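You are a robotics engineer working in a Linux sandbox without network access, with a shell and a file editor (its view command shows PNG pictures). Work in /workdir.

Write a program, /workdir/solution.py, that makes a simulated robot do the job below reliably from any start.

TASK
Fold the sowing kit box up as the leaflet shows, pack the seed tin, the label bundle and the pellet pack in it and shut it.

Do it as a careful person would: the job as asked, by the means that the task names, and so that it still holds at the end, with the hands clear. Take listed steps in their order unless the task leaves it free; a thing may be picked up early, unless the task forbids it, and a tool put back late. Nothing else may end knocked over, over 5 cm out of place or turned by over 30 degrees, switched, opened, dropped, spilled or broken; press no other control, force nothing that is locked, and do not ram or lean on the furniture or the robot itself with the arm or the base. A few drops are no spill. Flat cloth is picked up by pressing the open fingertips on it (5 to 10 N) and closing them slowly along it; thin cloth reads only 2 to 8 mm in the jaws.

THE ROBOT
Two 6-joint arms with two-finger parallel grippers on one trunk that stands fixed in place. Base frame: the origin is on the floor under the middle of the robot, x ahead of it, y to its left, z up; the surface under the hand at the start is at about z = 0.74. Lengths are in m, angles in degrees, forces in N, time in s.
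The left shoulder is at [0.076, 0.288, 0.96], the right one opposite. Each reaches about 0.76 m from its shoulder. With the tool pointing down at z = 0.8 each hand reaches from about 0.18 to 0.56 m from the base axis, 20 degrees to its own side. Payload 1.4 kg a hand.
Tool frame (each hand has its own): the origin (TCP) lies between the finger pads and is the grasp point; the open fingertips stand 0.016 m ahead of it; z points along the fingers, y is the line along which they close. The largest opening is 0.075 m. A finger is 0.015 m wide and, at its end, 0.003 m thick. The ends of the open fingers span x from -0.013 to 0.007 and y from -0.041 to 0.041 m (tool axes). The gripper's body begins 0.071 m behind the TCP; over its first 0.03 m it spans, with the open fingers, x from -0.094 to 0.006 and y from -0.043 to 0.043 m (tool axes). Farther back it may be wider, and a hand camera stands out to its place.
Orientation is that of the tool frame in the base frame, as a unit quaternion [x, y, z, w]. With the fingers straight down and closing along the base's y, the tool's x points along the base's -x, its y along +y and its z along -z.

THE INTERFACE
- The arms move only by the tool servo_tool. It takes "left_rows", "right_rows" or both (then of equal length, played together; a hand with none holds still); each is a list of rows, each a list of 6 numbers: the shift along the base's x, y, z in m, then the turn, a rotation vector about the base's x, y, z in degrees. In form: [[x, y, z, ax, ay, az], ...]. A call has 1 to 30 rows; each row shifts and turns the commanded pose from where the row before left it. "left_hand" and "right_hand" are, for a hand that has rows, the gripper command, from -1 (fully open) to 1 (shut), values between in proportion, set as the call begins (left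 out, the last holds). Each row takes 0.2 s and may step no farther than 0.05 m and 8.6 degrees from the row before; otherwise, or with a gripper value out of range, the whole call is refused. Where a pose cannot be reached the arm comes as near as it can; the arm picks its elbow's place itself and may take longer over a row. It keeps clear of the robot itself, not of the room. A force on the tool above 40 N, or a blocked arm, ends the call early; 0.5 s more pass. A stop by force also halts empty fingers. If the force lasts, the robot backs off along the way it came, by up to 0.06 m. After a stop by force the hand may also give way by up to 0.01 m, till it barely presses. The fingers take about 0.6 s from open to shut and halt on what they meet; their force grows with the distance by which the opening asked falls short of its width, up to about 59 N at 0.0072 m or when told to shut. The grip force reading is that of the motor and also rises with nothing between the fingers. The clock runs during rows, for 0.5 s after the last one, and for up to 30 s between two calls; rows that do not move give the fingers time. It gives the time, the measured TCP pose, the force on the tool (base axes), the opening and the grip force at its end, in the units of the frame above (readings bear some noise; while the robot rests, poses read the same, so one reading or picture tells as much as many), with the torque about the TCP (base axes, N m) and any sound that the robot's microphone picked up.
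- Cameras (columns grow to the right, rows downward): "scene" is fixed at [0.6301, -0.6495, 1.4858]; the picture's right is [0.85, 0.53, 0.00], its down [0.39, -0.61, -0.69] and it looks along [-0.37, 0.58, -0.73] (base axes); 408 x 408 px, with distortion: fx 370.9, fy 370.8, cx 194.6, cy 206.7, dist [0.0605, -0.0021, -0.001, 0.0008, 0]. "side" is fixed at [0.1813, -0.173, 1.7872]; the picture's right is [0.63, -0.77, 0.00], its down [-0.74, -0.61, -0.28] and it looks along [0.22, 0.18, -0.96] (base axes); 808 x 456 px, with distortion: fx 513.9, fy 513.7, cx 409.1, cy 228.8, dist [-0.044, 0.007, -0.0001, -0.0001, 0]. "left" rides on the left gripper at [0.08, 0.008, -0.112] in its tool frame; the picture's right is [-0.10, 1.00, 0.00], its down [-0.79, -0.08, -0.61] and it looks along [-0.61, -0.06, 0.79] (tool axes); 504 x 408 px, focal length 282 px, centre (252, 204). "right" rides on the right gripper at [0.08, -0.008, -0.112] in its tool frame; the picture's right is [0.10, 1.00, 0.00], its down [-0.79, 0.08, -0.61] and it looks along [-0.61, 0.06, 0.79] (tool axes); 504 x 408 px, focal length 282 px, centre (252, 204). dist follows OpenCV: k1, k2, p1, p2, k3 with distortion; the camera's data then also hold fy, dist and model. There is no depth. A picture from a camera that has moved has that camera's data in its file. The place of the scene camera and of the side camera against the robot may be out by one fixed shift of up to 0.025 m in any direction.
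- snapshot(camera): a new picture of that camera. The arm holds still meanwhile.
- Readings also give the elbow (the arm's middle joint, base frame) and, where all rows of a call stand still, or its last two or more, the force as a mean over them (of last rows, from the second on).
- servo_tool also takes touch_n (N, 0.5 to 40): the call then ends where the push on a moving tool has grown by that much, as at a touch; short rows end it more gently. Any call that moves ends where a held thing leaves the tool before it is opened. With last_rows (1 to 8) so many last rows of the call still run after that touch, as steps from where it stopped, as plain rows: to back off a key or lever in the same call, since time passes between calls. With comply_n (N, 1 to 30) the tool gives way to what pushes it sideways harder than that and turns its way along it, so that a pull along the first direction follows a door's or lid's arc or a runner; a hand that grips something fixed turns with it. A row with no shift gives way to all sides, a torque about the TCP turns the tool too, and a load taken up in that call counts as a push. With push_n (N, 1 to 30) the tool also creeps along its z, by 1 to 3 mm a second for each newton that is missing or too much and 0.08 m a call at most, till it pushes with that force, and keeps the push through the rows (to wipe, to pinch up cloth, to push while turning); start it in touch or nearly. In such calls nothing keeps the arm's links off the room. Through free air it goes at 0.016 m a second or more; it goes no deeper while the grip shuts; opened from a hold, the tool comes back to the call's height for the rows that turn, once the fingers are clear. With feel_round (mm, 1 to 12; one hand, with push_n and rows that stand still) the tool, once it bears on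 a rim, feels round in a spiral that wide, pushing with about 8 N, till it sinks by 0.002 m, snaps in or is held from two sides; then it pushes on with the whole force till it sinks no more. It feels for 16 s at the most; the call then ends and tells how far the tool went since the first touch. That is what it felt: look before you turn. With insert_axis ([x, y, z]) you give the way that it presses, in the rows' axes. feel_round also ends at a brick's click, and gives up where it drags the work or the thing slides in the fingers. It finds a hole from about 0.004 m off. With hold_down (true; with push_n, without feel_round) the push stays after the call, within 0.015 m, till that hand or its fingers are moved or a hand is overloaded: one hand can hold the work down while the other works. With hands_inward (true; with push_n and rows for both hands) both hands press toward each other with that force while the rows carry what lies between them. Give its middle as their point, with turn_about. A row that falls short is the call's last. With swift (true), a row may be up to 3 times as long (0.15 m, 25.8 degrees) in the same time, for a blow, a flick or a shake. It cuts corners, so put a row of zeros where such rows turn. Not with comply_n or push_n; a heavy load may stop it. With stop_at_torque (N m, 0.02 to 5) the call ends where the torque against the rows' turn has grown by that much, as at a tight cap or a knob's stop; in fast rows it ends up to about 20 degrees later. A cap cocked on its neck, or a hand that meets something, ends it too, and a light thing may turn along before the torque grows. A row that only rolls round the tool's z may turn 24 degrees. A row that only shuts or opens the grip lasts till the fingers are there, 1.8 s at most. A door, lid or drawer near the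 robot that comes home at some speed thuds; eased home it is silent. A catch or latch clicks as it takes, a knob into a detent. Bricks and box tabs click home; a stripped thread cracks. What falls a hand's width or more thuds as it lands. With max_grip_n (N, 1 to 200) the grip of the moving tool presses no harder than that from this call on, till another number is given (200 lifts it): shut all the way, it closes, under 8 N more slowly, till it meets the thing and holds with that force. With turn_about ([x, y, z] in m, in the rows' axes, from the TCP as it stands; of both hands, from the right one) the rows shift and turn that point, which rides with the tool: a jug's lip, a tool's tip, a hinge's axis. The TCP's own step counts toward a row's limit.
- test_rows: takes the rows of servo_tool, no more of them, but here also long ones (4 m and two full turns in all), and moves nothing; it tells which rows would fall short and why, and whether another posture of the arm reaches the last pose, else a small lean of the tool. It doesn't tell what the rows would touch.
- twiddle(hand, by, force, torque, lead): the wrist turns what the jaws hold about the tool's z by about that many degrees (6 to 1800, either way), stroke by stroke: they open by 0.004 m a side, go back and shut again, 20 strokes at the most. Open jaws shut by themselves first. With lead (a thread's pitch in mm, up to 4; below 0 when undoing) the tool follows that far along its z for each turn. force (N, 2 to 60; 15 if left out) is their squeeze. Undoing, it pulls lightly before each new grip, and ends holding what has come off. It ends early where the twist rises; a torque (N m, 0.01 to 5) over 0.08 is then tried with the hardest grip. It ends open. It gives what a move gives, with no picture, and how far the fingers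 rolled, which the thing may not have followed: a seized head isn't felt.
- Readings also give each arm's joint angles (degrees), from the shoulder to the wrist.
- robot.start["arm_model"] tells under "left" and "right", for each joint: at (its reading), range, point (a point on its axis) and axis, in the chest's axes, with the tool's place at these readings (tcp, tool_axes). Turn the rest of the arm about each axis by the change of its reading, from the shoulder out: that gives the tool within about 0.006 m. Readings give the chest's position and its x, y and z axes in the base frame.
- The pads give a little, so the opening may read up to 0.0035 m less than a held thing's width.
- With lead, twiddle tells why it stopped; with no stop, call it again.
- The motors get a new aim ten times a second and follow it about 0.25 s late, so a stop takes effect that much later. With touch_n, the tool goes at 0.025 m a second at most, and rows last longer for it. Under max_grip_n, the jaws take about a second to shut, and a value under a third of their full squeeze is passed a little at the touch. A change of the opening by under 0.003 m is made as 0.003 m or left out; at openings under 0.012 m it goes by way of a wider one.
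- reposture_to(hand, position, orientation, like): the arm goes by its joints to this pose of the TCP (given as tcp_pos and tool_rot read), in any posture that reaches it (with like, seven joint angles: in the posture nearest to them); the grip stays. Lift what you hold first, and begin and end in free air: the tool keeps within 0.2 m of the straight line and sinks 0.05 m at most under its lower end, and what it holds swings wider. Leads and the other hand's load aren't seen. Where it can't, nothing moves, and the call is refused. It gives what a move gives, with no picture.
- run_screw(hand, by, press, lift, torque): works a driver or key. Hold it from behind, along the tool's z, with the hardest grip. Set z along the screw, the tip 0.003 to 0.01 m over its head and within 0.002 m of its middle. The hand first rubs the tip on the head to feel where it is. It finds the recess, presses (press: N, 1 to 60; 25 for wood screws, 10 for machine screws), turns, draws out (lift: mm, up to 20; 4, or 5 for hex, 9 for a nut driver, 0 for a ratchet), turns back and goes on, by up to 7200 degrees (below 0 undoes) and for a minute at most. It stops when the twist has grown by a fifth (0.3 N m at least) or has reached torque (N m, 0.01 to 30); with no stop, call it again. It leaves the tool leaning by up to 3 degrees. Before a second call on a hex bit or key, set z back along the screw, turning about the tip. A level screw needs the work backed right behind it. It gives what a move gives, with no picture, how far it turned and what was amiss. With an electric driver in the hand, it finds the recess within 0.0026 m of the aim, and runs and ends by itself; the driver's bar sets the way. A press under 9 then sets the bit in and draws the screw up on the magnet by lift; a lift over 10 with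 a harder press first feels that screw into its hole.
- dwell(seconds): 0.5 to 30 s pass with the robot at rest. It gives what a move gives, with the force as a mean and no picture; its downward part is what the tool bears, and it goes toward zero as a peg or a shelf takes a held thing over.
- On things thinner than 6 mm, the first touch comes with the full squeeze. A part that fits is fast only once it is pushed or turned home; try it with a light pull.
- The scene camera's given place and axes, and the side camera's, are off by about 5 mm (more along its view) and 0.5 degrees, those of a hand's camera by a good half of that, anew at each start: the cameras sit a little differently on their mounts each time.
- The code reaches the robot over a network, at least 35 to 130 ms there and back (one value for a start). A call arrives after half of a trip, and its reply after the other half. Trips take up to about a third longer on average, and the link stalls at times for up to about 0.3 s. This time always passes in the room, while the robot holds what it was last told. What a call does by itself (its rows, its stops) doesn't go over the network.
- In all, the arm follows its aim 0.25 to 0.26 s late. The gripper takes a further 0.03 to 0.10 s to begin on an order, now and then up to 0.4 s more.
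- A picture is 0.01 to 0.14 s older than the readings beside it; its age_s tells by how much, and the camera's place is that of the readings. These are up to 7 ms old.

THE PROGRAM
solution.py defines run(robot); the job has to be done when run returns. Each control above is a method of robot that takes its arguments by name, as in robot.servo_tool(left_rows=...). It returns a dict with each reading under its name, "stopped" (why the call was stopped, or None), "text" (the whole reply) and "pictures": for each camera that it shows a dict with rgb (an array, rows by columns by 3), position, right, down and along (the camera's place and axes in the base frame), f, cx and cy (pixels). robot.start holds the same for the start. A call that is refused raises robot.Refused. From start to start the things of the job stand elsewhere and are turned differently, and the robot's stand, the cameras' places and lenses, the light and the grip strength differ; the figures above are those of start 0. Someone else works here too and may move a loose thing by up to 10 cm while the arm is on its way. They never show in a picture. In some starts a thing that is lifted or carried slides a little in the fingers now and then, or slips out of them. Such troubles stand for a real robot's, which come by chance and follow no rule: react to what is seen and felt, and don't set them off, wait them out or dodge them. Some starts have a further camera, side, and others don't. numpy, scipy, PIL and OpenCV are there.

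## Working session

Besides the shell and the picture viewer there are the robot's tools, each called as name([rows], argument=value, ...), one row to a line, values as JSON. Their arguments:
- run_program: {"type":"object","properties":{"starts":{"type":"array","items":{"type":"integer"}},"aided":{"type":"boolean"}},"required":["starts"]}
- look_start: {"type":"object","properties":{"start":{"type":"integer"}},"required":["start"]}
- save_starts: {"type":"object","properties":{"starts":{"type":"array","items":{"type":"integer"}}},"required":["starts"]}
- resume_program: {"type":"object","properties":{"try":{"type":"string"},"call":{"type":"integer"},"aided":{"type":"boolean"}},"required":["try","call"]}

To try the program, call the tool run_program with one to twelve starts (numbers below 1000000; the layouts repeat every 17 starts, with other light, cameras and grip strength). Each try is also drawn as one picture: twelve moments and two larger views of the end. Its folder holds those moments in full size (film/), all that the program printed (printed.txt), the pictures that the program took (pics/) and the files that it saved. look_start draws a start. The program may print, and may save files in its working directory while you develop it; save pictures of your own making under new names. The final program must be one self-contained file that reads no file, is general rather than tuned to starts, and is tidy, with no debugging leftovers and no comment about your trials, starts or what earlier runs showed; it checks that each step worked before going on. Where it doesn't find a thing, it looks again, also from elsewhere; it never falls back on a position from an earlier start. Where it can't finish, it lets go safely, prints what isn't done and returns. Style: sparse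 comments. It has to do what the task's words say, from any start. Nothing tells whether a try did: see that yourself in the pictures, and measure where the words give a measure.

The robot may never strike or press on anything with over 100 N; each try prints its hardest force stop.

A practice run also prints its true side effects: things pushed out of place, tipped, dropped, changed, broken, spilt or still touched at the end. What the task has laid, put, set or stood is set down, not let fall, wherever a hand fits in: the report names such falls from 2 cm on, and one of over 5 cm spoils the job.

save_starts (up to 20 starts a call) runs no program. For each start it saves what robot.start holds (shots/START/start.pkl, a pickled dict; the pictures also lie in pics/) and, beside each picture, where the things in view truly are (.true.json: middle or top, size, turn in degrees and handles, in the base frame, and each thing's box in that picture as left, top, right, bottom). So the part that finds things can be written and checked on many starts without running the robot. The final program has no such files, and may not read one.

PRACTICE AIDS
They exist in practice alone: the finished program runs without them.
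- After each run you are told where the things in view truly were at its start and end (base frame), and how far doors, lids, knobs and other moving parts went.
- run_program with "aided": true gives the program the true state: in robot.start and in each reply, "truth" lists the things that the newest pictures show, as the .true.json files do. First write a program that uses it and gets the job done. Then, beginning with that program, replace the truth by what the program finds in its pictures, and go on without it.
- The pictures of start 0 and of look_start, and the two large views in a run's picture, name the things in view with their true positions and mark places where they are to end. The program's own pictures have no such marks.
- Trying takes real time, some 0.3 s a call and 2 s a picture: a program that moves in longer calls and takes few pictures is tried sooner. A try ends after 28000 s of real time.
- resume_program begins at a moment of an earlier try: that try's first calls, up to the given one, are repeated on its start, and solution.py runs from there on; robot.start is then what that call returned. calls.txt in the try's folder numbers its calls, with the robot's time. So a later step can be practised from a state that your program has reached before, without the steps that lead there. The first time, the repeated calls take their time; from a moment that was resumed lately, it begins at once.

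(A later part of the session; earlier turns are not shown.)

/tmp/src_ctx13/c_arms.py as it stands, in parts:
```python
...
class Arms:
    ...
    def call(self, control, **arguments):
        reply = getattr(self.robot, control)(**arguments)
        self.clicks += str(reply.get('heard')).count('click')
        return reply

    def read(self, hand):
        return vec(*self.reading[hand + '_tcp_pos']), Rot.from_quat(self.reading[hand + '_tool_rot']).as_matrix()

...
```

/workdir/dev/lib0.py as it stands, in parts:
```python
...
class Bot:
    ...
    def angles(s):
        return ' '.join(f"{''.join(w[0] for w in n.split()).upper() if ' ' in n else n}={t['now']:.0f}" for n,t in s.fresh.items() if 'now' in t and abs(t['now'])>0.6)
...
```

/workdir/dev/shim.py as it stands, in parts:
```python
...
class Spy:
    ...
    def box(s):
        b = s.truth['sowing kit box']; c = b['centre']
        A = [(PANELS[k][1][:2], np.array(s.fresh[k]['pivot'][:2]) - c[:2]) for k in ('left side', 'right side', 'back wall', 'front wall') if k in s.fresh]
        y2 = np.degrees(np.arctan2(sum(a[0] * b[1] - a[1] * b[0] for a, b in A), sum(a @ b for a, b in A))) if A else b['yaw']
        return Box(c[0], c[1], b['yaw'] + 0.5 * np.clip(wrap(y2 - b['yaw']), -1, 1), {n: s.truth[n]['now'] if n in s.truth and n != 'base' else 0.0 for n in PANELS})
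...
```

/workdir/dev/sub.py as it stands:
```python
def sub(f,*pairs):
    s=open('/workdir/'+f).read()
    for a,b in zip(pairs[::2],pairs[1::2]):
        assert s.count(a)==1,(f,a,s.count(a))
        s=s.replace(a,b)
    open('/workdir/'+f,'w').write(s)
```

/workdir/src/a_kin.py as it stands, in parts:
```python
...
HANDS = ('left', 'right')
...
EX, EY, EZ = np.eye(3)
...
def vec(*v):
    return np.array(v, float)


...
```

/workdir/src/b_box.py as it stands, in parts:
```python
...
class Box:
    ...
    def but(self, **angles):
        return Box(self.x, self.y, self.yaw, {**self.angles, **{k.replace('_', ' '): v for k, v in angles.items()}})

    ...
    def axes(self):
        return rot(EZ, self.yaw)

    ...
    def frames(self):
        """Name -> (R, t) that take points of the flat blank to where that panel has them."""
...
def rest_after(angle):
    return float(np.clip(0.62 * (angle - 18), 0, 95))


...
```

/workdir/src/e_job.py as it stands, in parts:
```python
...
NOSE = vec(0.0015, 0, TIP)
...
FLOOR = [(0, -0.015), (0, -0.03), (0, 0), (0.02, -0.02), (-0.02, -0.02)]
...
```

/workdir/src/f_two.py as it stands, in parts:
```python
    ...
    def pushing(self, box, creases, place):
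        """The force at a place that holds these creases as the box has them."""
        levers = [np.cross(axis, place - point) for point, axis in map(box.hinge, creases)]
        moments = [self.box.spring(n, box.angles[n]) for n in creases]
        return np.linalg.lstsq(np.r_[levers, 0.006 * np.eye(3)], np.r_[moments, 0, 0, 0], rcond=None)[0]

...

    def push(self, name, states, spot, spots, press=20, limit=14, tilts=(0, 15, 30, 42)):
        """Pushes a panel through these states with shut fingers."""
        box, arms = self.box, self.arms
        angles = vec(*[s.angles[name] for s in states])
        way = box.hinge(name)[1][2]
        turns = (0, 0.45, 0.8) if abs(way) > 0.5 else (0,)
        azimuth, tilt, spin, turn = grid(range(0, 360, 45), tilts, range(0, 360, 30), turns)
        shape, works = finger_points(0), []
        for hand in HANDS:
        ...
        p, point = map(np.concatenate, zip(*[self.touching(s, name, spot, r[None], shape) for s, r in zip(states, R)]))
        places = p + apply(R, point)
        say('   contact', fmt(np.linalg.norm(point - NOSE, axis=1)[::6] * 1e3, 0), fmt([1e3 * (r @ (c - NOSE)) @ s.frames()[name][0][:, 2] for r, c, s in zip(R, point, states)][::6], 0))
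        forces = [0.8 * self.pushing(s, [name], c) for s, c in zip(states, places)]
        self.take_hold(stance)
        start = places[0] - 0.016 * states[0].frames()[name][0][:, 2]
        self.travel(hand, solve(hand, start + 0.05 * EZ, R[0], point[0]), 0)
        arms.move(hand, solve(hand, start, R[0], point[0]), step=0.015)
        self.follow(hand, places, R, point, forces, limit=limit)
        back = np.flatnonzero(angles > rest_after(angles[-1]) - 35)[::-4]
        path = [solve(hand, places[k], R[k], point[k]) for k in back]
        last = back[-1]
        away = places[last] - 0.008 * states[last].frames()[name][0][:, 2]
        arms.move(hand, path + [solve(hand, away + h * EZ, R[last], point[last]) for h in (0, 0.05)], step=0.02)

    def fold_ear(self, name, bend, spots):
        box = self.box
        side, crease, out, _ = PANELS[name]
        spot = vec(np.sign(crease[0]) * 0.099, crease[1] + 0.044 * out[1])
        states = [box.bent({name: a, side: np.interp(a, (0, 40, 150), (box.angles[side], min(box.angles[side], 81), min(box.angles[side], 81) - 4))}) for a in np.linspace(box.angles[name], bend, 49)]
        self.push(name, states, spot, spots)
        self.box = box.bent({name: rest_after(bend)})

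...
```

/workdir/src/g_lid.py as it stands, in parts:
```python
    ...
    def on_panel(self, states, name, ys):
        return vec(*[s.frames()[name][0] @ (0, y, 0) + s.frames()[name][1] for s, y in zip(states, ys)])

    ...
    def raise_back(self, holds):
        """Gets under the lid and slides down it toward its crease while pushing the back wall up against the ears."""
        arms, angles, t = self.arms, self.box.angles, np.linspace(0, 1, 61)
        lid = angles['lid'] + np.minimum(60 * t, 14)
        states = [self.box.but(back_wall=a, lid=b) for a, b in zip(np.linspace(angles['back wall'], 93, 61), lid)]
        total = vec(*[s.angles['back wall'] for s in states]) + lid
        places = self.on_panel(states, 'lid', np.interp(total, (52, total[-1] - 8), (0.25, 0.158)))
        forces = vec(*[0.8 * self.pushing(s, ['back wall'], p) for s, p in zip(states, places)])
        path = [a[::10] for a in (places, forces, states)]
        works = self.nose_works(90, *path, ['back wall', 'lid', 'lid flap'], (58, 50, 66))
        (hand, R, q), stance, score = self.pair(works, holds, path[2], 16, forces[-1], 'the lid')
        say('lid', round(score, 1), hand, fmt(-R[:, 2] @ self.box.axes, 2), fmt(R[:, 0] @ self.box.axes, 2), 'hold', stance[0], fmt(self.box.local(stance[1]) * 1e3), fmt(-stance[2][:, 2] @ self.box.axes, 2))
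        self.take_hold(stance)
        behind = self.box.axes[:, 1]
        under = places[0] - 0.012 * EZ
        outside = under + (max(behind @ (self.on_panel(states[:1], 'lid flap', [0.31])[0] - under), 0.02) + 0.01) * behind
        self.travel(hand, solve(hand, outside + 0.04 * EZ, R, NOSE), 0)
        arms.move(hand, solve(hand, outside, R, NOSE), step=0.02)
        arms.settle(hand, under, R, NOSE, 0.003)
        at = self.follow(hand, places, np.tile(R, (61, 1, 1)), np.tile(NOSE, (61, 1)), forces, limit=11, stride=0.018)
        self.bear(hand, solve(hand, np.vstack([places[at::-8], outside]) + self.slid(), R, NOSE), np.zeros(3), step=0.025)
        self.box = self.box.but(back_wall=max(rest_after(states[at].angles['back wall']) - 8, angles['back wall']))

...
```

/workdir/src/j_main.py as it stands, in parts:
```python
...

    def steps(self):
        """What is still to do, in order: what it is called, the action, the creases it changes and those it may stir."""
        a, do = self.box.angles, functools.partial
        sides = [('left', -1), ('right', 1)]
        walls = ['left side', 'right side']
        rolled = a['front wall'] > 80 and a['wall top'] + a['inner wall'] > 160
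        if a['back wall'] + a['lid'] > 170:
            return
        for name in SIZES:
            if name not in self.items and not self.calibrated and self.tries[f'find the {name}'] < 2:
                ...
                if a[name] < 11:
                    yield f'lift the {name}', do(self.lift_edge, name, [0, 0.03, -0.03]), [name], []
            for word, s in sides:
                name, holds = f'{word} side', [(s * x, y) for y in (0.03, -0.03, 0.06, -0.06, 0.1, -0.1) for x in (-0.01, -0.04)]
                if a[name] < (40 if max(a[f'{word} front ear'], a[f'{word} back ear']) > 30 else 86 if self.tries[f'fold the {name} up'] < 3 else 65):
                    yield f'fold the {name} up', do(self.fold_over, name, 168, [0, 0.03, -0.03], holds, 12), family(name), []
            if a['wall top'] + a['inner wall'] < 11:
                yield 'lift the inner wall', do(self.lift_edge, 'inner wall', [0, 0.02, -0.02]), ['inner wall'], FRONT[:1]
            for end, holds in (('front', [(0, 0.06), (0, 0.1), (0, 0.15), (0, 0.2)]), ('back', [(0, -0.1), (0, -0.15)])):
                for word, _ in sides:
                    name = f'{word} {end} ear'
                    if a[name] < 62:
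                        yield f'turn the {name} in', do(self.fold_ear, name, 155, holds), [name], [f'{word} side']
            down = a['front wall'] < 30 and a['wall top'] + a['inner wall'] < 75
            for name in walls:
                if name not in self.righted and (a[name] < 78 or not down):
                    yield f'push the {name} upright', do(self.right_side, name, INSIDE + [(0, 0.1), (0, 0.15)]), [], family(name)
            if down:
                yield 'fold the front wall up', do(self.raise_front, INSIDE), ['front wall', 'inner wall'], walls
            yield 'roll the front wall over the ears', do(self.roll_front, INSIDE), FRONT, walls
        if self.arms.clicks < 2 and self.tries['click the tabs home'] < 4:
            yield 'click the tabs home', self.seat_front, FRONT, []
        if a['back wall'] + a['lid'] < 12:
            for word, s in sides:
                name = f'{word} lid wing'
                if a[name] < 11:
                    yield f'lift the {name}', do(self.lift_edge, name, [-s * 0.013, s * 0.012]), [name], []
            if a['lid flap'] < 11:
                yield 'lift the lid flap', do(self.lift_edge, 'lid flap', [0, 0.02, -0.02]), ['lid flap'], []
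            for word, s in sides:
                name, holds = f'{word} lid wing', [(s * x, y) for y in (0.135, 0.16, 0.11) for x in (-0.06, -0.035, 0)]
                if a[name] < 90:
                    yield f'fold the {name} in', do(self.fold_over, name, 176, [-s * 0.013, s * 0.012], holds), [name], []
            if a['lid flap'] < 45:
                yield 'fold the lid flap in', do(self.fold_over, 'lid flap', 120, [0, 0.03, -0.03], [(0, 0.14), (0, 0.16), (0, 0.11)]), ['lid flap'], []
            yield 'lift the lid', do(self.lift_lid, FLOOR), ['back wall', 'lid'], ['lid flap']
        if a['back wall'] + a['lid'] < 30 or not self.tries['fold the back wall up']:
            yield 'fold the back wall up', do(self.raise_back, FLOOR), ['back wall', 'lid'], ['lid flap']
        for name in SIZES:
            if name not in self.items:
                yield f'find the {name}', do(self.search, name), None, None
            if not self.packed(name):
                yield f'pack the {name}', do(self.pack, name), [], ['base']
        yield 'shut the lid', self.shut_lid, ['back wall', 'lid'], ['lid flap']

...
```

resume_program(try="077_start7", call=763, aided=true)

```text
start 7: the program ran to its end; ended at 1803 s after 326 calls; force stops 0; side effects: none; picture: runs/080_start7/film.png
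truly, at the start (base frame, m): sowing kit box middle [0.413, 0.3, 0.741], turned 27.0 degrees; seed tin middle [0.537, -0.134, 0.75], turned -30.0 degrees; sowing kit box inside top [0.412, 0.302, 0.743], turned 27.0 degrees; label bundle middle [0.623, -0.007, 0.749], turned 121.0 degrees; pellet pack middle [0.453, 0.057, 0.75], turned -16.0 degrees; sowing kit box left side middle [0.319, 0.252, 0.741], turned to -0.0 degrees (shut 90.0, open 0.0); sowing kit box left front ear middle [0.365, 0.161, 0.741], turned to -0.0 degrees (shut 90.0, open 0.0); sowing kit box left back ear middle [0.274, 0.342, 0.741], turned to 0.0 degrees (shut 90.0, open 0.0); sowing kit box front wall middle [0.459, 0.21, 0.741], turned to -0.0 degrees (shut 90.0, open 0.0); sowing kit box wall top middle [0.471, 0.186, 0.741], turned to -0.0 degrees (shut 90.0, open 0.0); sowing kit box back wall middle [0.367, 0.39, 0.741], turned to -0.0 degrees (shut 90.0, open 0.0); sowing kit box inner wall middle [0.483, 0.162, 0.741], turned to 0.0 degrees (shut 90.0, open 0.0); sowing kit box right side middle [0.507, 0.348, 0.741], turned to 0.0 degrees (shut 90.0, open 0.0); sowing kit box left lid wing middle [0.238, 0.435, 0.741], turned to 0.0 degrees (shut 90.0, open 0.0); sowing kit box right front ear middle [0.553, 0.257, 0.741], turned to -0.0 degrees (shut 90.0, open 0.0); sowing kit box lid middle [0.324, 0.475, 0.741], turned to -0.0 degrees (shut 90.0, open 0.0)
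truly, at the end (base frame, m): sowing kit box middle [0.386, -0.052, 0.741], turned -1.0 degrees; seed tin middle [0.351, -0.071, 0.753], turned -4.0 degrees; sowing kit box inside top [0.386, -0.05, 0.743], turned -1.0 degrees; label bundle middle [0.401, 0.001, 0.752], turned -158.0 degrees; pellet pack middle [0.414, -0.072, 0.753], turned 94.0 degrees; sowing kit box lid flap middle [0.386, -0.027, 0.91], turned to 47.4 degrees (shut 90.0, open 0.0); sowing kit box lid middle [0.387, 0.024, 0.841], turned to 68.5 degrees (shut 90.0, open 0.0); sowing kit box left lid wing middle [0.313, 0.008, 0.836], turned to 101.4 degrees (shut 90.0, open 0.0); sowing kit box wall top middle [0.385, -0.125, 0.79], turned to 80.5 degrees (shut 90.0, open 0.0); sowing kit box right lid wing middle [0.459, 0.006, 0.836], turned to 102.9 degrees (shut 90.0, open 0.0); sowing kit box left front ear middle [0.332, -0.125, 0.766], turned to 89.9 degrees (shut 90.0, open 0.0); sowing kit box inner wall middle [0.385, -0.122, 0.767], turned to 98.6 degrees (shut 90.0, open 0.0); sowing kit box front wall middle [0.385, -0.129, 0.766], turned to 89.5 degrees (shut 90.0, open 0.0); sowing kit box left back ear middle [0.326, 0.006, 0.766], turned to 125.3 degrees (shut 90.0, open 0.0); sowing kit box back wall middle [0.387, 0.041, 0.76], turned to 48.3 degrees (shut 90.0, open 0.0); sowing kit box left side middle [0.303, -0.051, 0.766], turned to 88.6 degrees (shut 90.0, open 0.0)
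truly, parts that move: sowing kit box left side turns from 90 (shut) to 0 (open) degrees: -0 at the start, -0 to 162.7 on the way, 88.6 at the end; sowing kit box left front ear turns from 90 (shut) to 0 (open) degrees: -0 at the start, -78.7 to 161.2 on the way, 89.9 at the end; sowing kit box left back ear turns from 90 (shut) to 0 (open) degrees: 0 at the start, -78.8 to 172 on the way, 125.3 at the end; sowing kit box front wall turns from 90 (shut) to 0 (open) degrees: -0 at the start, -2.2 to 90.6 on the way, 89.5 at the end; sowing kit box wall top turns from 90 (shut) to 0 (open) degrees: -0 at the start, -0.9 to 97.8 on the way, 80.5 at the end; sowing kit box back wall turns from 90 (shut) to 0 (open) degrees: -0 at the start, -1.1 to 86.6 on the way, 48.3 at the end; sowing kit box inner wall turns from 90 (shut) to 0 (open) degrees: 0 at the start, 0 to 110.3 on the way, 98.6 at the end; sowing kit box right side turns from 90 (shut) to 0 (open) degrees: 0 at the start, 0 to 160.5 on the way, 88.6 at the end
```

```bash
cd /workdir && grep -E '^[^# ]|^  [a-z]|stopped' runs/080*/out.txt | sed -E 's/FW=[89]..? WT=[0-9]+.? IW=[0-9]+.?//; s/[LR](S|FE)=[0-9]+\??(\([-+0-9]*\))? //g' | cut -c1-190
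```

```text
STEP slide the box within reach 1
tow right [-13 18 6] [-0.00 -0.00 1.00]
LOOK #780 t1338 cpu0.2 box 384 -41 -0.6 err 1.7 1.1 -0.4 LF=58 LBE=75 LLW=101 RBE=80 RLW=103?
STEP lift the lid 1
lid 16.4 left 1 20 hold right [-0.0 -15.0 3.0] [-0.18 -0.18 0.97]
jaws 0.0027
LOOK #809 t1381 cpu0.9 box 384 -43 0.3 err 1.9 -0.9 0.4 BW=5(+9) L=17(-14) LF=56(+7) LBE=75 LLW=101 RBE=80 RLW=103 bundle[1 7]2
STEP fold the back wall up 1
lid 13.7 left [0.00 0.85 0.53] [-1.00 0.00 0.00] hold right [-0.0 -15.0 3.0] [-0.36 -0.35 0.87]
LOOK #839 t1427 cpu1.1 box 380 -46 0.1 err -0.2 -1.7 0.2 BW=10(+30) L=59(-38) LF=45(+23) LBE=84(-9) LLW=101 RBE=86(-5) RLW=103 bundle[-4 5]0
STEP pack the seed tin 1
carry seed tin 34.4 right [-0.00 -0.00 1.00] to [344 -57 743] 40
HOVER #843 t1436 cpu0.0 box 380 -46 0.1 err -0.2 -1.7 0.2 BW=10? L=59 LF=45 LBE=84? LLW=101 RBE=86 RLW=103? ed tin[1 -2] bundle[-4 5]0 t pack[1 -5]0
  held 0.0
TROUBLE the seed tin is not in the jaws
LOOK #858 t1460 cpu0.3 box 382 -41 -0.2 err 2.0 3.0 0.0 BW=10 L=59 LF=45 LBE=84 LLW=101 RBE=86 RLW=103 bundle[-4 5]0 MISSING seed tin
STEP find the seed tin 1
SEARCH #861 t1465 cpu0.1 box 382 -41 -0.2 err 2.0 3.0 -0.0 BW=10? L=59 LF=45 LBE=84? LLW=101 RBE=86? RLW=103 bundle[-4 5]0 t pack[-1 -1]0 ed tin[1 -0]
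STEP pack the seed tin 2
carry seed tin 32.5 right [-0.00 -0.00 1.00] to [346 -52 743] 100
HOVER #864 t1470 cpu0.0 box 382 -41 -0.2 err 2.0 3.0 -0.0 BW=10? L=59 LF=45 LBE=84? LLW=101 RBE=86 RLW=103? bundle[-4 5]0 t pack[-1 -1]0 ed tin[1 -3]
  held 51.9
LOOK #886 t1504 cpu0.3 box 382 -42 -0.0 err 2.3 1.7 0.2 BW=10? L=59 LF=45 LBE=84 LLW=101 RBE=86? RLW=103 bundle[-4 5]0
STEP pack the label bundle 1
carry label bundle -24.4 left [-0.38 0.64 0.67] to [387 -10 743] 180
HOVER #890 t1512 cpu0.1 box 382 -42 -0.0 err 2.3 1.7 -0.0 BW=10 L=59 LF=45 LBE=84 LLW=101? RBE=86 RLW=103 bundle[5 -7]-1 t pack[1 0]-0 ed tin[3 3]
  held 19.8
LOOK #912 t1550 cpu0.3 box 382 -42 -0.0 err 1.7 2.5 -0.0 BW=9 L=59 LF=45 LBE=84 LLW=101 RBE=86 RLW=103 bundle[-6 2]2
STEP pack the pellet pack 1
carry pellet pack 31.7 right [-0.00 -0.00 1.00] to [410 -56 743] 270
HOVER #916 t1558 cpu0.0 box 382 -42 -0.0 err 1.7 2.5 0.1 BW=9? L=59 LF=45 LBE=84 LLW=101 RBE=86? RLW=103? bundle[-6 2]2 t pack[1 -1]-0 ed tin[2 4]
  held 44.1
LOOK #937 t1593 cpu0.3 box 382 -43 -0.2 err 2.2 0.9 -0.2 BW=9? L=59 LF=45 LBE=84 LLW=101 RBE=86? RLW=103
STEP shut the lid 1
shut 39.1 left 1 0 right [-0.00 -0.79 0.62] [-1.00 0.00 -0.00]
LOOK #976 t1645 cpu1.0 box 382 -75 -2.0 err 1.3 34.5 -1.1 BW=20?(+9) L=62 LF=45(+29) LBE=84 LLW=101(-9) RBE=86 RLW=103(-11) bundle[-9 -2]-65
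STEP slide the box within reach 2
tow right [4 69 1] [-0.00 -0.00 1.00]
LOOK #991 t1671 cpu0.3 box 382 -33 -0.4 err -5.6 9.8 -0.2 BW=19?(+10) L=62 LF=45 LBE=84 LLW=101 RBE=86? RLW=103 bundle[-14 7]-13 t pack[-6 14]0 ed tin[-4 13]
STEP shut the lid 2
shut 39.1 left 1 0 right [-0.00 -0.79 0.62] [-1.00 0.00 -0.00]
LOOK #1027 t1720 cpu1.0 box 384 -75 -2.2 err 1.5 31.7 -1.4 BW=34(-19) L=65(+26) LF=45(+39) LBE=84 LLW=101(-9) RBE=86 RLW=103(-11) bundle[-7 -2]-70
STEP slide the box within reach 3
tow right [3 67 1] [-0.00 -0.00 1.00]
LOOK #1043 t1747 cpu0.3 box 385 -40 -0.7 err -1.3 2.0 0.1 BW=33 L=64 LF=45 LBE=84 LLW=101 RBE=86? RLW=103 bundle[-7 5]-63 t pack[-1 8]-0
STEP shut the lid 3
shut 39.1 left 1 0 right [-0.00 -0.79 0.62] [-1.00 0.00 -0.00]
LOOK #1089 t1803 cpu0.9 box 382 -48 -1.1 err -4.0 4.3 -0.2 BW=48(+15) L=68(-15) LF=47(+25) LBE=125(-41) LLW=101(-9) RBE=172?(-86) RLW=103(-11) bundle[-8 3]-66 t pack[-2 9]-1 ed tin[-3 6]
STOPPED
```

```bash
cd /workdir && python - <<'E'
import re,glob
for f in sorted(glob.glob('runs/077_start*/out.txt')):
    L=open(f).read().split('\n'); step=None; mx={}
    seq={'LBE':[], 'RBE':[]}
    for l in L:
        if l.startswith('STEP'): step=l[5:]; mx={}; felt=[]
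        if l.startswith('#'):
            for k,v in re.findall(r'(\w+E)=(-?\d+)',l): mx[k]=max(mx.get(k,-99),int(v))
        if l.startswith('      err'): last=l
        if l.startswith('LOOK'):
            d=dict(re.findall(r'(\w+)=(-?\d+)',l))
            if step and 'ear in' in step:
                k=''.join(w[0] for w in step.split()[2:5]).upper()
                print(f[5:17],step,'max',mx.get(k),'rest',d.get(k),last[6:16],last[last.index('felt'):])
            for k in seq:
                if k in d and (not seq[k] or seq[k][-1]!=d[k]): seq[k].append(d[k])
    if len(seq['LBE'])>2: print('   ',{k:' '.join(v) for k,v in seq.items()})
E
```

```text
077_start0/o turn the left front ear in 1 max 160 rest 84 err 48 48  felt [-0.2 0.2 0.6]
077_start0/o turn the right front ear in 1 max 153 rest 81 err 48 48  felt [0.0 2.0 -2.5]
077_start0/o turn the left back ear in 1 max 164 rest 86 err 48 48  felt [-0.4 -2.8 -3.6]
077_start0/o turn the right back ear in 1 max 160 rest 82 err 48 48  felt [0.3 -1.7 -2.2]
    {'LBE': '-44 86 87 90', 'RBE': '-44 82 84 87 89'}
077_start16/ turn the left front ear in 1 max 157 rest 81 err 48 48  felt [-0.4 0.3 -0.1]
077_start16/ turn the right front ear in 1 max 40 rest 6 err 34 32  felt [-7.5 11.2 -5.0]
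077_start16/ turn the right front ear in 2 max 158 rest 82 err 48 48  felt [0.5 0.8 -1.1]
077_start16/ turn the left back ear in 1 max 150 rest 76 err 48 48  felt [-0.8 -1.7 -2.2]
077_start16/ turn the right back ear in 1 max 162 rest 88 err 48 48  felt [0.7 -1.7 -8.4]
    {'LBE': '-44 76 84', 'RBE': '-45 -44 88 83 84 88'}
077_start7/o turn the left front ear in 1 max 161 rest 83 err 48 48  felt [-0.3 0.8 0.4]
077_start7/o turn the right front ear in 1 max 156 rest 81 err 48 48  felt [0.6 0.9 -1.0]
077_start7/o turn the left back ear in 1 max 147 rest 75 err 48 48  felt [0.1 -2.3 -3.8]
077_start7/o turn the right back ear in 1 max 153 rest 80 err 48 48  felt [0.4 -2.2 -1.0]
077_start8/o turn the left front ear in 1 max 158 rest 83 err 48 48  felt [-0.0 0.9 -0.6]
077_start8/o turn the right front ear in 1 max 152 rest 77 err 48 48  felt [0.6 1.8 -2.8]
077_start8/o turn the left back ear in 1 max 155 rest 79 err 48 48  felt [-0.8 -0.2 -1.3]
077_start8/o turn the right back ear in 1 max 162 rest 84 err 48 48  felt [0.2 -1.5 -1.4]
    {'LBE': '-45 79 84 79', 'RBE': '-40 84 85 84'}
```

```bash
cd /workdir && python - <<'E'
import sys,re; sys.path.insert(0,'dev')
from sub import sub
sub('src/f_two.py', "limit=14, tilts=(0, 15, 30, 42)):", "limit=14, tilts=(0, 15, 30, 42), seconds=0):",
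'''forces, limit=limit)
''', '''forces, limit=limit)
        if seconds:
            arms.call('dwell', seconds=seconds)
''',
"def fold_ear(self, name, bend, spots):", "def fold_ear(self, name, bend, spots, seconds=0):",
"self.push(name, states, spot, spots)\n", "self.push(name, states, spot, spots, seconds=seconds)\n")
sub('src/g_lid.py',
'''        arms, angles, t = self.arms, self.box.angles, np.linspace(0, 1, 61)
        lid = angles['lid'] + np.minimum(60 * t, 14)
        states = [self.box.but(back_wall=a, lid=b) for a, b in zip(np.linspace(angles['back wall'], 93, 61), lid)]
        total = vec(*[s.angles['back wall'] for s in states]) + lid
        places = self.on_panel(states, 'lid', np.interp(total, (52, total[-1] - 8), (0.25, 0.158)))
        forces = vec(*[0.8 * self.pushing(s, ['back wall'], p) for s, p in zip(states, places)])
        path = [a[::10] for a in (places, forces, states)]
''', '''        arms, angles, behind = self.arms, self.box.angles, self.box.axes[:, 1]
        creased = angles['lid'] > 24
        lid = angles['lid'] + np.minimum(np.arange(121), 14)
        wall = np.interp(range(121), (14 * creased, 120), (angles['back wall'], 93))
        states, total = [self.box.but(back_wall=a, lid=b) for a, b in zip(wall, lid)], wall + lid
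        ys = np.interp(total, (60, 76), (0.25, 0.128)) if creased else np.interp(total, (52, total[-1] - 8), (0.25, 0.158))
        places = self.on_panel(states, 'lid', ys)
        forces = vec(*[0.8 * self.pushing(s, ['back wall'], p) for s, p in zip(states, places)])
        forces -= 3 * ((ys < 0.135) & (wall < 45))[:, None] * behind
        path = [a[::20] for a in (places, forces, states)]
''',
'''        behind = self.box.axes[:, 1]
        under = places[0] - 0.012 * EZ
''', '''        under = places[0] - 0.012 * states[0].frames()['lid'][0][:, 2]
''',
"np.tile(R, (61, 1, 1)), np.tile(NOSE, (61, 1)), forces, limit=11, stride=0.018)", "np.tile(R, (121, 1, 1)), np.tile(NOSE, (121, 1)), forces, limit=11, stride=0.018 - 0.006 * creased)",
"places[at::-8]", "places[at::-10]",
"rest_after(states[at].angles['back wall']) - 8", "rest_after(wall[at]) - 8")
sub('src/j_main.py',
'''            for end, holds in (('front', [(0, 0.06), (0, 0.1), (0, 0.15), (0, 0.2)]), ('back', [(0, -0.1), (0, -0.15)])):
                for word, _ in sides:
                    name = f'{word} {end} ear'
                    if a[name] < 62:
                        yield f'turn the {name} in', do(self.fold_ear, name, 155, holds), [name], [f'{word} side']
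''', '''            yield from self.ears('front', 62, 155, [(0, 0.06), (0, 0.1), (0, 0.15), (0, 0.2)])
            yield from self.ears('back', 82, 160, [(0, -0.1), (0, -0.15)] if a['front wall'] < 10 else FLOOR, 20)
''',
'''        if a['back wall'] + a['lid'] < 12:
            for word, s in sides:
''', '''        if a['back wall'] < 15:
            yield from self.ears('back', 80, 160, FLOOR + [(0, 0.18)] * (a['back wall'] + a['lid'] < 12), 20)
        if a['back wall'] + a['lid'] < 12:
            for word, s in sides:
''',
'''    def steps(self):
''', '''    def ears(self, end, least, *arguments):
        for word in HANDS:
            name = f'{word} {end} ear'
            if self.box.angles[name] < (least if self.tries[f'turn the {name} in'] < 3 else 62):
                yield f'turn the {name} in', functools.partial(self.fold_ear, name, *arguments), [name], [f'{word} side']

    def steps(self):
''',
"        if a['back wall'] + a['lid'] < 30 or not", "        if a['back wall'] < 22 or not")
E
sed -n '1,180p;255,352p' src/d_eyes.py
```

```text
FINGERTIPS = vec((0.0062, -0.0391, 0.0145), (0.0062, 0.0391, 0.0145))
ZEROS, SHIFT, TILT, CAMERA_SHIFT, CAMERA_TURN = slice(0, 6), slice(6, 9), slice(9, 11), slice(11, 14), slice(14, 17)
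RIG_SPREAD = vec(0.7, 0.5, 0.5, 2.5, 2, 2.5, 15, 15, 15, 0.3, 0.3, 2.5, 2.5, 2.5, 0.3, 0.3, 0.3)
RIG_SIZE = 2 * len(RIG_SPREAD)
PLAY = vec(0.16, 0.12, 0.08, 0.17, 0.22, 0.25)


def sample(image, uv):
    at = (uv.reshape(len(uv), -1, 2) - 0.5).astype('f4')
    return cv2.remap(image, at, None, cv2.INTER_LINEAR).reshape(uv.shape[:-1] + image.shape[2:])


def outline_points(step=0.006):
    """For each panel: points along its edges with their outward directions, and points all over it."""
    marks = {}
    for name, (_, _, _, outline) in PANELS.items():
        rows = []
        for a, b in zip(outline, np.roll(outline, -1, 0)):
            out = unit(vec(b[1] - a[1], a[0] - b[0]))
            out *= np.sign(out @ (a - outline.mean(0)))
            n = int(np.linalg.norm(b - a) / step)
            rows += [(*(a + (b - a) * (k + 0.5) / n), 0, *out, 0) for k in range(n)]
        rows = np.array(rows)
        tabs = (rows[:, 1] < -0.177) & (np.abs(np.abs(rows[:, 0]) - 0.046) < 0.02)
        inner = grid(*[np.linspace(lo, hi, 2 * int((hi - lo) / 0.013) + 3)[1::2] for lo, hi in zip(outline.min(0), outline.max(0))]).T
        hull = ConvexHull(outline).equations
        inner = inner[(inner @ hull[:, :2].T + hull[:, 2] < -0.002).all(1)]
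        marks[name] = rows[~tabs, :3], rows[~tabs, 3:], np.c_[inner, np.full(len(inner), CARD / 2)], hull
    return marks


MARKS = outline_points()


def family(name):
    """A panel and all that hang on it."""
    return [name] + [n for child, panel in PANELS.items() if panel[0] == name for n in family(child)]


def blocked(box, eye, points, names=PANELS, ahead=0.0):
    """Whether these panels cross each line of sight more than so far ahead of its point."""
    rays = points - eye
    limit = 1 - ahead / np.linalg.norm(rays, axis=1)
    hit = np.zeros(len(points), bool)
    for name in names:
        R, t = box.frames()[name]
        origin, local, hull = (eye - t) @ R, rays @ R, MARKS[name][3]
        along = (CARD / 2 - origin[2]) / (local[:, 2] + 1e-12)
        crossing = origin[:2] + along[:, None] * local[:, :2]
        hit |= (along < limit) & (along > 0) & ((crossing @ hull[:, :2].T + hull[:, 2]).max(1) < 0)
    return hit


def masked(image, uv):
    """The sum of an image over the convex hull of these pixels."""
    low = np.maximum(np.floor(uv.min(0)), 0).astype(int)
    window = image[low[1]:max(int(uv[:, 1].max()) + 1, 0), low[0]:max(int(uv[:, 0].max()) + 1, 0)]
    if not window.size:
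        return 0.0
    fine = 4 if window.size < 3000 else 1
    mask = np.zeros((fine * window.shape[0], fine * window.shape[1]), 'u1')
    cv2.fillConvexPoly(mask, cv2.convexHull((((uv - low) * fine - 0.5) * 8).astype('i4')), 255, shift=3)
    return float((cv2.resize(mask, window.shape[::-1], interpolation=cv2.INTER_AREA) * window).sum()) / 255


class View:
    """A picture from a hand's camera. Colours are judged against the tint that the table has in that camera."""

    def __init__(self, hand, picture, mount, width, tint=None):
        self.hand, self.f, self.centre = hand, picture['f'], vec(picture['cx'], picture['cy'])
        tool = camera_axes(picture) @ mount[1].T
        self.joints = ik(hand, picture['position'] - tool @ mount[0], tool, NOMINAL)[0]
        self.play = np.zeros(6)
        self.rgb = np.asarray(picture['rgb'], 'f4') + 3
        self.place, self.axes = mount
        self.free = np.ones(self.rgb.shape[:2], 'f4')
        shape = hand_points(hand, round(width, 3))
        shape = shape[(shape[:, 0] < 0.009) & (shape[:, 2] > -0.09)]
        fingers = [shape[(shape[:, 1] * s >= 0) & (shape[:, 2] > -0.06)] for s in (-1, 1)]
        for part in fingers + [shape[shape[:, 2] < -0.06] * (1, 1.1, 1)]:
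            cv2.fillConvexPoly(self.free, cv2.convexHull(self.project(part).astype('i4')), 0)
        self.free = cv2.erode(self.free, np.ones((13, 13)))
        free = self.free > 0
        red, green, blue = cv2.split(cv2.GaussianBlur(self.rgb, (0, 0), 0.7))
        hue = np.log(np.dstack([red / blue, green * green / (red * blue)]))
        if tint is None:
            lit = hue[free & (green > 85) & (blue < 245)]
            tint = np.median(lit[lit[:, 0] < np.percentile(lit[:, 0], 3) + 0.18], axis=0)
        self.tint, (self.warm, leaf) = tint, cv2.split(hue - tint)
        self.table = free & (self.warm < 0.14) & (leaf < 0.25) & (green > 45) & (blue < 245)
        self.brown = free & (self.warm > np.where(red > 250, 0.28, 0.42)) & (leaf > -0.2) & (leaf < 0.3)
        self.white = free & ~self.table & ~self.brown & (np.abs(leaf) < 0.2) & (blue > 130)
        self.glare = free & ~self.table & (green > 238)
        self.keys = {'seed tin': free & (leaf > 0.3) & (self.warm < 0.35) & (green > 25),
                     'label bundle': free & (leaf < -0.2) & (self.warm > 0.8),
                     'pellet pack': free & (leaf > np.where(self.glare, 0.19, 0.3)) & (self.warm > 0.45)}
        self.card = self.brown.astype('f4') - self.table
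        self.sides = self.card - self.white
        self.gradient = np.dstack(np.gradient(cv2.GaussianBlur(np.log(green), (0, 0), 0.6))[::-1])

    def project(self, points):
        p = (points - self.place) @ self.axes
        return p[..., :2] / np.maximum(p[..., 2:], 0.01) * self.f + self.centre

    def rays(self, uv):
        return np.c_[(uv - self.centre) / self.f, np.ones(len(uv))] @ self.axes.T

    def ground(self, uv, z):
        rays = self.rays(uv)
        return self.place + rays * (z - self.place[2]) / np.minimum(rays[:, 2:], -0.01)

    def slope(self, points, normals):
        """How the picture of each point moves along a normal as the point moves."""
        depth = (points - self.place) @ self.axes[:, 2]
        along = ((self.project(points) - self.centre) * normals).sum(1)
        return np.c_[self.f * normals, -along] @ self.axes.T / depth[:, None]

    def edges(self, box, names):
        """The visible edge points of these panels: places, pixels, normals, panels, and which have no card beyond."""
        parts = []
        for name in names:
            (R, t), (points, out, _, _) = box.frames()[name], MARKS[name]
            points, along = points @ R.T + t, np.c_[-out[:, 1], out[:, 0], out[:, 2]] @ R.T
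            parts.append((points, along, out @ R.T, np.tile(R[:, 2], (len(out), 1)), np.full(len(out), name, object)))
        points, along, out, up, owner = map(np.concatenate, zip(*parts))
        normals = unit((self.project(points + 0.001 * along) - self.project(points))[:, ::-1] * (1, -1) + 1e-9)
        slope = self.slope(points, normals)
        sign = np.sign((slope * out).sum(1, keepdims=True))
        normals, slope = normals * sign, slope * sign
        points = points + CARD * up * ((slope * up).sum(1, keepdims=True) > 0)
        uv = self.project(points)
        seen = (sample(self.free, uv) > 0.9) & ~blocked(box, self.place, points, ahead=0.008)
        beyond = points + 3.5 * slope / (slope * slope).sum(1, keepdims=True)
        return points[seen], uv[seen], normals[seen], owner[seen], ~blocked(box, self.place, beyond[seen], ahead=-1)

    def rims(self, box, names, reach):
        """Where card meets table near these panels' outline: places, how they move the picture, misses in pixels, panels."""
        points, uv, normals, owner, outer = self.edges(box, names)
        if not outer.any():
            return np.zeros((0, 3)), np.zeros((0, 3)), np.zeros(0), owner[:0]
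        points, uv, normals, owner = points[outer], uv[outer], normals[outer], owner[outer]
        steps = np.arange(-reach - 2.5, reach + 2.6, 0.5)
        line = uv[:, None] + steps[:, None] * normals[:, None]
        card, warm = sample(self.sides, line), sample(self.warm, line)
        drop = warm[:, 3:-7] - warm[:, 7:-3]
        strength = np.where((card[:, :-10] > 0.5) & (card[:, 10:] < -0.5), drop * (1 - 0.4 * (steps[5:-5] / reach) ** 2), 0)
        i, k = np.arange(len(uv)), np.clip(strength.argmax(1), 1, strength.shape[1] - 2)
        a, b, c = drop[i, k - 1], drop[i, k], drop[i, k + 1]
        miss = steps[k + 5] - 0.35 + 0.5 * np.clip(0.5 * (a - c) / np.minimum(a - 2 * b + c, -1e-6), -1, 1)
        found = strength[i, k] > 0.1
        return points[found], self.slope(points[found], normals[found]), miss[found], owner[found]

    def cover(self, box):
        mask = np.zeros(self.free.shape, 'u1')
        for name in PANELS:
            cv2.fillConvexPoly(mask, cv2.convexHull((self.project(box.corners(name)) * 8 - 4).astype('i4')), 1, shift=3)
        return mask > 0

    def agreement(self, box, names):
        """How well the box covers the card that is seen, and these panels' inner edges lie on edges of the picture."""
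        score = float(self.card[self.cover(box)].sum())
        points, uv, normals, _, outer = self.edges(box, names)
        if not outer.all():
            contrast = np.abs((sample(self.gradient, uv[~outer]) * normals[~outer]).sum(1))
            score += 25 * (np.minimum(contrast / 0.06, 1) - 0.3).sum()
        return score

    def evidence(self, name, box):
        """Pictures of what speaks for and against a thing, each with the share of its length that it bears on."""
        key = self.keys[name]
        if name == 'label bundle':
            return [(0.95, (key | self.brown & ~self.cover(box)).astype('f4') - self.table), (0.22, 4 * key - 2 * self.free)]
        pale = self.white if name == 'seed tin' else 0.5 * self.glare
        return [(1.0, np.maximum(key, pale).astype('f4') - self.table - (self.brown & ~self.glare))]


def camera_axes(picture):
    return Rot.from_matrix(np.c_[picture['right'], picture['down'], picture['along']]).as_matrix()
    def locate(self, views, box, reach, turn, step=0.012):
        """The pose near a guess at which the box best covers the card that is seen, and how well it does."""
        spots = grid(np.arange(-0.16, 0.17, 0.02), np.arange(-0.21, 0.35, 0.02), [0]).T
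        inner = np.vstack([MARKS[n][2][::2] @ R.T + t for n, (R, t) in box.frames().items()])
        spots = box.world(spots[cdist(spots[:, :2], box.local(inner)[:, :2]).min(1) < 0.035])
        points = np.vstack([inner, spots])
        labels = [np.r_[np.ones(len(inner)), -1.0 * ~blocked(box, v.place, spots, ahead=-1)] for v in views]
        shifts = grid(*[np.arange(-r, r + step / 2, step) for r in np.broadcast_to(reach, 2)], [0]).T
        best = -np.inf, box
        for yaw in box.yaw + np.arange(-turn, turn + 1, 500 * step):
            moved = Box(box.x, box.y, yaw).world(box.local(points)) + shifts[:, None]
            scores = sum(sample(v.card, v.project(moved)) @ label for v, label in zip(views, labels))
            x, y, _ = shifts[np.argmax(scores)]
            best = max(best, (scores.max(), Box(box.x + x, box.y + y, wrap(yaw), box.angles)), key=lambda b: b[0])
        return best[1], best[0] / len(points)

    def fit(self, views, box, reaches, creases=(), names=PANELS, calibrate=False):
        """Fits the box's pose, these creases (name -> spread), the joints' play and maybe the rig to the card's outline."""
        creases, start = dict(creases), box
        rig = slice(3 + len(creases), 3 + len(creases) + RIG_SIZE)
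        spread = np.r_[0.05, 0.05, 15, list(creases.values()), np.ones(RIG_SIZE), np.tile(PLAY, len(views))]
        prior = np.diag(spread ** -2.0)
        prior[rig, rig] = self.certainty * (1 if calibrate else 1e6)
        x = np.r_[np.zeros(rig.start), (self.rig - self.known) * calibrate, np.ravel([v.play for v in views])]
        for reach in reaches:
            rows, misses = [], []
            for i, view in enumerate(views):
                twists = self.place(view)
                points, slope, miss, owner = view.rims(box, names, reach)
                moments, J = np.c_[np.cross(points, slope), slope], np.zeros((len(miss), len(x)))
                J[:, :3] = np.c_[slope[:, :2], moments @ turning(EZ, vec(box.x, box.y, 0))]
                for k, name in enumerate(creases):
                    J[:, 3 + k] = moments @ turning(*box.hinge(name)[::-1]) * np.isin(owner, family(name))
                J[:, rig][:, self.part(view.hand)] = -moments @ twists.T
                J[:, rig.stop + 6 * i:][:, ZEROS] = -moments @ twists[ZEROS].T
                rows.append(J)
                misses.append(miss)
            J, miss, step = np.vstack(rows), np.concatenate(misses), np.zeros(len(x))
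            for scale in np.geomspace(reach, max(reach / 6, 0.6), 5):
                weight = 1 / (1 + ((miss - J @ step) / scale) ** 2) / max(scale, 0.8) ** 2
                certainty = J.T @ (J * weight[:, None]) + prior
                step = np.linalg.solve(certainty, J.T @ (weight * miss) - prior @ x)
            x += step
            box = Box(start.x + x[0], start.y + x[1], start.yaw + x[2], start.angles)
            box = box.bent({n: start.angles[n] + a for n, a in zip(creases, x[3:])})
            self.rig = self.known + x[rig] if calibrate else self.rig
            for view, play in zip(views, x[rig.stop:].reshape(-1, 6)):
                view.play = play.copy()
                self.place(view)
        return box, np.linalg.inv(certainty)[rig, rig]

    def calibrate(self, views, box):
        """Finds the arms' errors from views of the flat blank, taking them in one by one."""
        for n in range(1, len(views) + 1):
            box, _ = self.fit(views[:n], box, (32, 20, 12, 6), calibrate=True)
        box, spread = self.fit(views, box, (4, 3, 2), calibrate=True)
        self.known, self.certainty = self.rig, np.linalg.inv(spread)
        MEASURED.update(self.builds())
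        return box

    def scan(self, views, box, name, angles):
        states = [box.bent({name: a}) for a in angles]
        return max(states, key=lambda s: sum(v.agreement(s, family(name)) for v in views))

    def track(self, views, box, changed, loose):
        """The box as these views show it. The changed creases may have any angle; the loose ones a few degrees more or less."""
        steady = [n for n in PANELS if not any(n in family(c) for c in changed)]
        box = self.fit(views, box, (24, 12, 6, 3), names=steady)[0]
        for name in changed * 2:
            box = self.scan(views, box, name, np.arange(-36 if 'ear' in name else 0, 125, 4))
        for name in (changed + loose) * 2:
            box = self.scan(views, box, name, box.angles[name] + vec(0, -1, 1, -2, 2, -4, 4, -6, 6))
        return self.fit(views, box, (3, 2), dict.fromkeys(changed + loose, 1.5))[0]

    def spot(self, views, name, box, allowed):
        """Finds a thing by its colour and fits its outline, or returns None."""
        evidence, seeds, best = [v.evidence(name, box) for v in views], [], (0.45, None)
        for view in views:
            _, _, stats, centres = cv2.connectedComponentsWithStats(cv2.dilate(view.keys[name].astype('u1'), np.ones((3, 3))))
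            for place in view.ground(centres[1:][stats[1:, 4] > 40] + 0.5, TABLE + 0.014):
                if allowed(place) and all(np.linalg.norm(place - s) > 0.02 for s in seeds):
                    seeds.append(place)
        for x, y, _ in seeds:
            z = TABLE + CARD * (slab_gap(vec((x, y, TABLE)), box.slabs()) < 0.002)

            def fits(pose):
                item = Item(name, (*pose[:2], z), pose[2])
                return [sum(masked(image, v.project(item.points(share))) for share, image in e) for v, e in zip(views, evidence)]

            pose = max((vec(x, y, a) for a in range(0, 180, 15)), key=lambda p: sum(fits(p)))
            moves = np.r_[[[0, 0, 0]], np.eye(3), -np.eye(3)] * (1, 1, 1000)
            for step in np.repeat((0.008, 0.004, 0.002, 0.001, 0.0005), 3):
                pose = max(pose + step * moves, key=lambda p: sum(fits(p)))
            item = Item(name, (*pose[:2], z), pose[2])
            areas = [cv2.contourArea(cv2.convexHull(v.project(item.points()).astype('f4'))) for v in views]
            best = max(best, ((np.array(fits(pose)) / (np.array(areas) + 50)).max(), item), key=lambda b: b[0])
        return best[1]
```

```bash
cd /workdir; ls; wc -l src/*.py dev/*.py; cat mk; cp -r src /tmp/src_ctx14
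```

```text
__pycache__
dev
mk
o
oe
of
pics
rl
runs
seg
shots
solution.py
src
ss
start0
tr.py
   180 src/a_kin.py
   184 src/b_box.py
   135 src/c_arms.py
   387 src/d_eyes.py
   126 src/e_job.py
   421 src/f_two.py
   202 src/g_lid.py
   191 src/h_items.py
    89 src/i_look.py
   143 src/j_main.py
    23 dev/c1.py
    34 dev/c2.py
    36 dev/c3.py
    20 dev/c4.py
    44 dev/c5.py
    35 dev/c6.py
    10 dev/c7.py
    16 dev/c8.py
    28 dev/col.py
    67 dev/dry.py
    16 dev/e1.py
    25 dev/e2.py
    25 dev/e3.py
    30 dev/e4.py
    30 dev/e5.py
    27 dev/e6.py
    40 dev/feas.py
    28 dev/fit0.py
    70 dev/fit1.py
    38 dev/fit2.py
    19 dev/fr.py
    29 dev/geo.py
    17 dev/hs.py
     6 dev/jl.py
    24 dev/kin.py
    15 dev/kin0.py
    10 dev/l1.py
    20 dev/l2.py
    11 dev/lf.py
   146 dev/lib0.py
    14 dev/mont.py
   225 dev/old_pincer.py
   259 dev/old_two.py
    18 dev/p1.py
    21 dev/pk.py
    41 dev/plan.py
    30 dev/rec.py
   148 dev/shim.py
    96 dev/shim_old.py
    10 dev/slot.py
     6 dev/sub.py
     6 dev/t1.py
     9 dev/t10.py
     7 dev/t11.py
    32 dev/t12.py
    41 dev/t13.py
    20 dev/t14.py
    22 dev/t15.py
    16 dev/t2.py
    22 dev/t3.py
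    16 dev/t4.py
    13 dev/t5.py
    10 dev/t6.py
    25 dev/t7.py
    27 dev/t8.py
    11 dev/t9.py
    15 dev/top.py
    36 dev/v0.py
    16 dev/v1.py
  4209 total
#!/bin/bash
# mk 'python options' [start|-] [run:call ...]
export OMP_NUM_THREADS=1 OPENBLAS_NUM_THREADS=1
cd /workdir; python - "${@:3}" > /tmp/state.py <<'P'
import sys,glob,pickle,zlib
B=[]
for a in sys.argv[1:]:
    run,n=a.split(':'); b=None
    f=open(glob.glob(f'runs/{run}*/states.pkl')[0],'rb')
    try:
        while True:
            d=pickle.load(f)
            if d['n']==int(n): b=d
    except EOFError: pass
    assert b; B.append(b)
print('\nSTATE_BYTES =',repr(zlib.compress(pickle.dumps(B)) if B else None))
P
cat src/*.py /tmp/state.py dev/shim.py > solution.py
if [ -f "$1" ]; then cat "$1" >> solution.py; else echo "$1" >> solution.py; fi
if [ "$2" != "-" ]; then python dev/dry.py ${2:-0}; else python -m py_compile solution.py; fi
```

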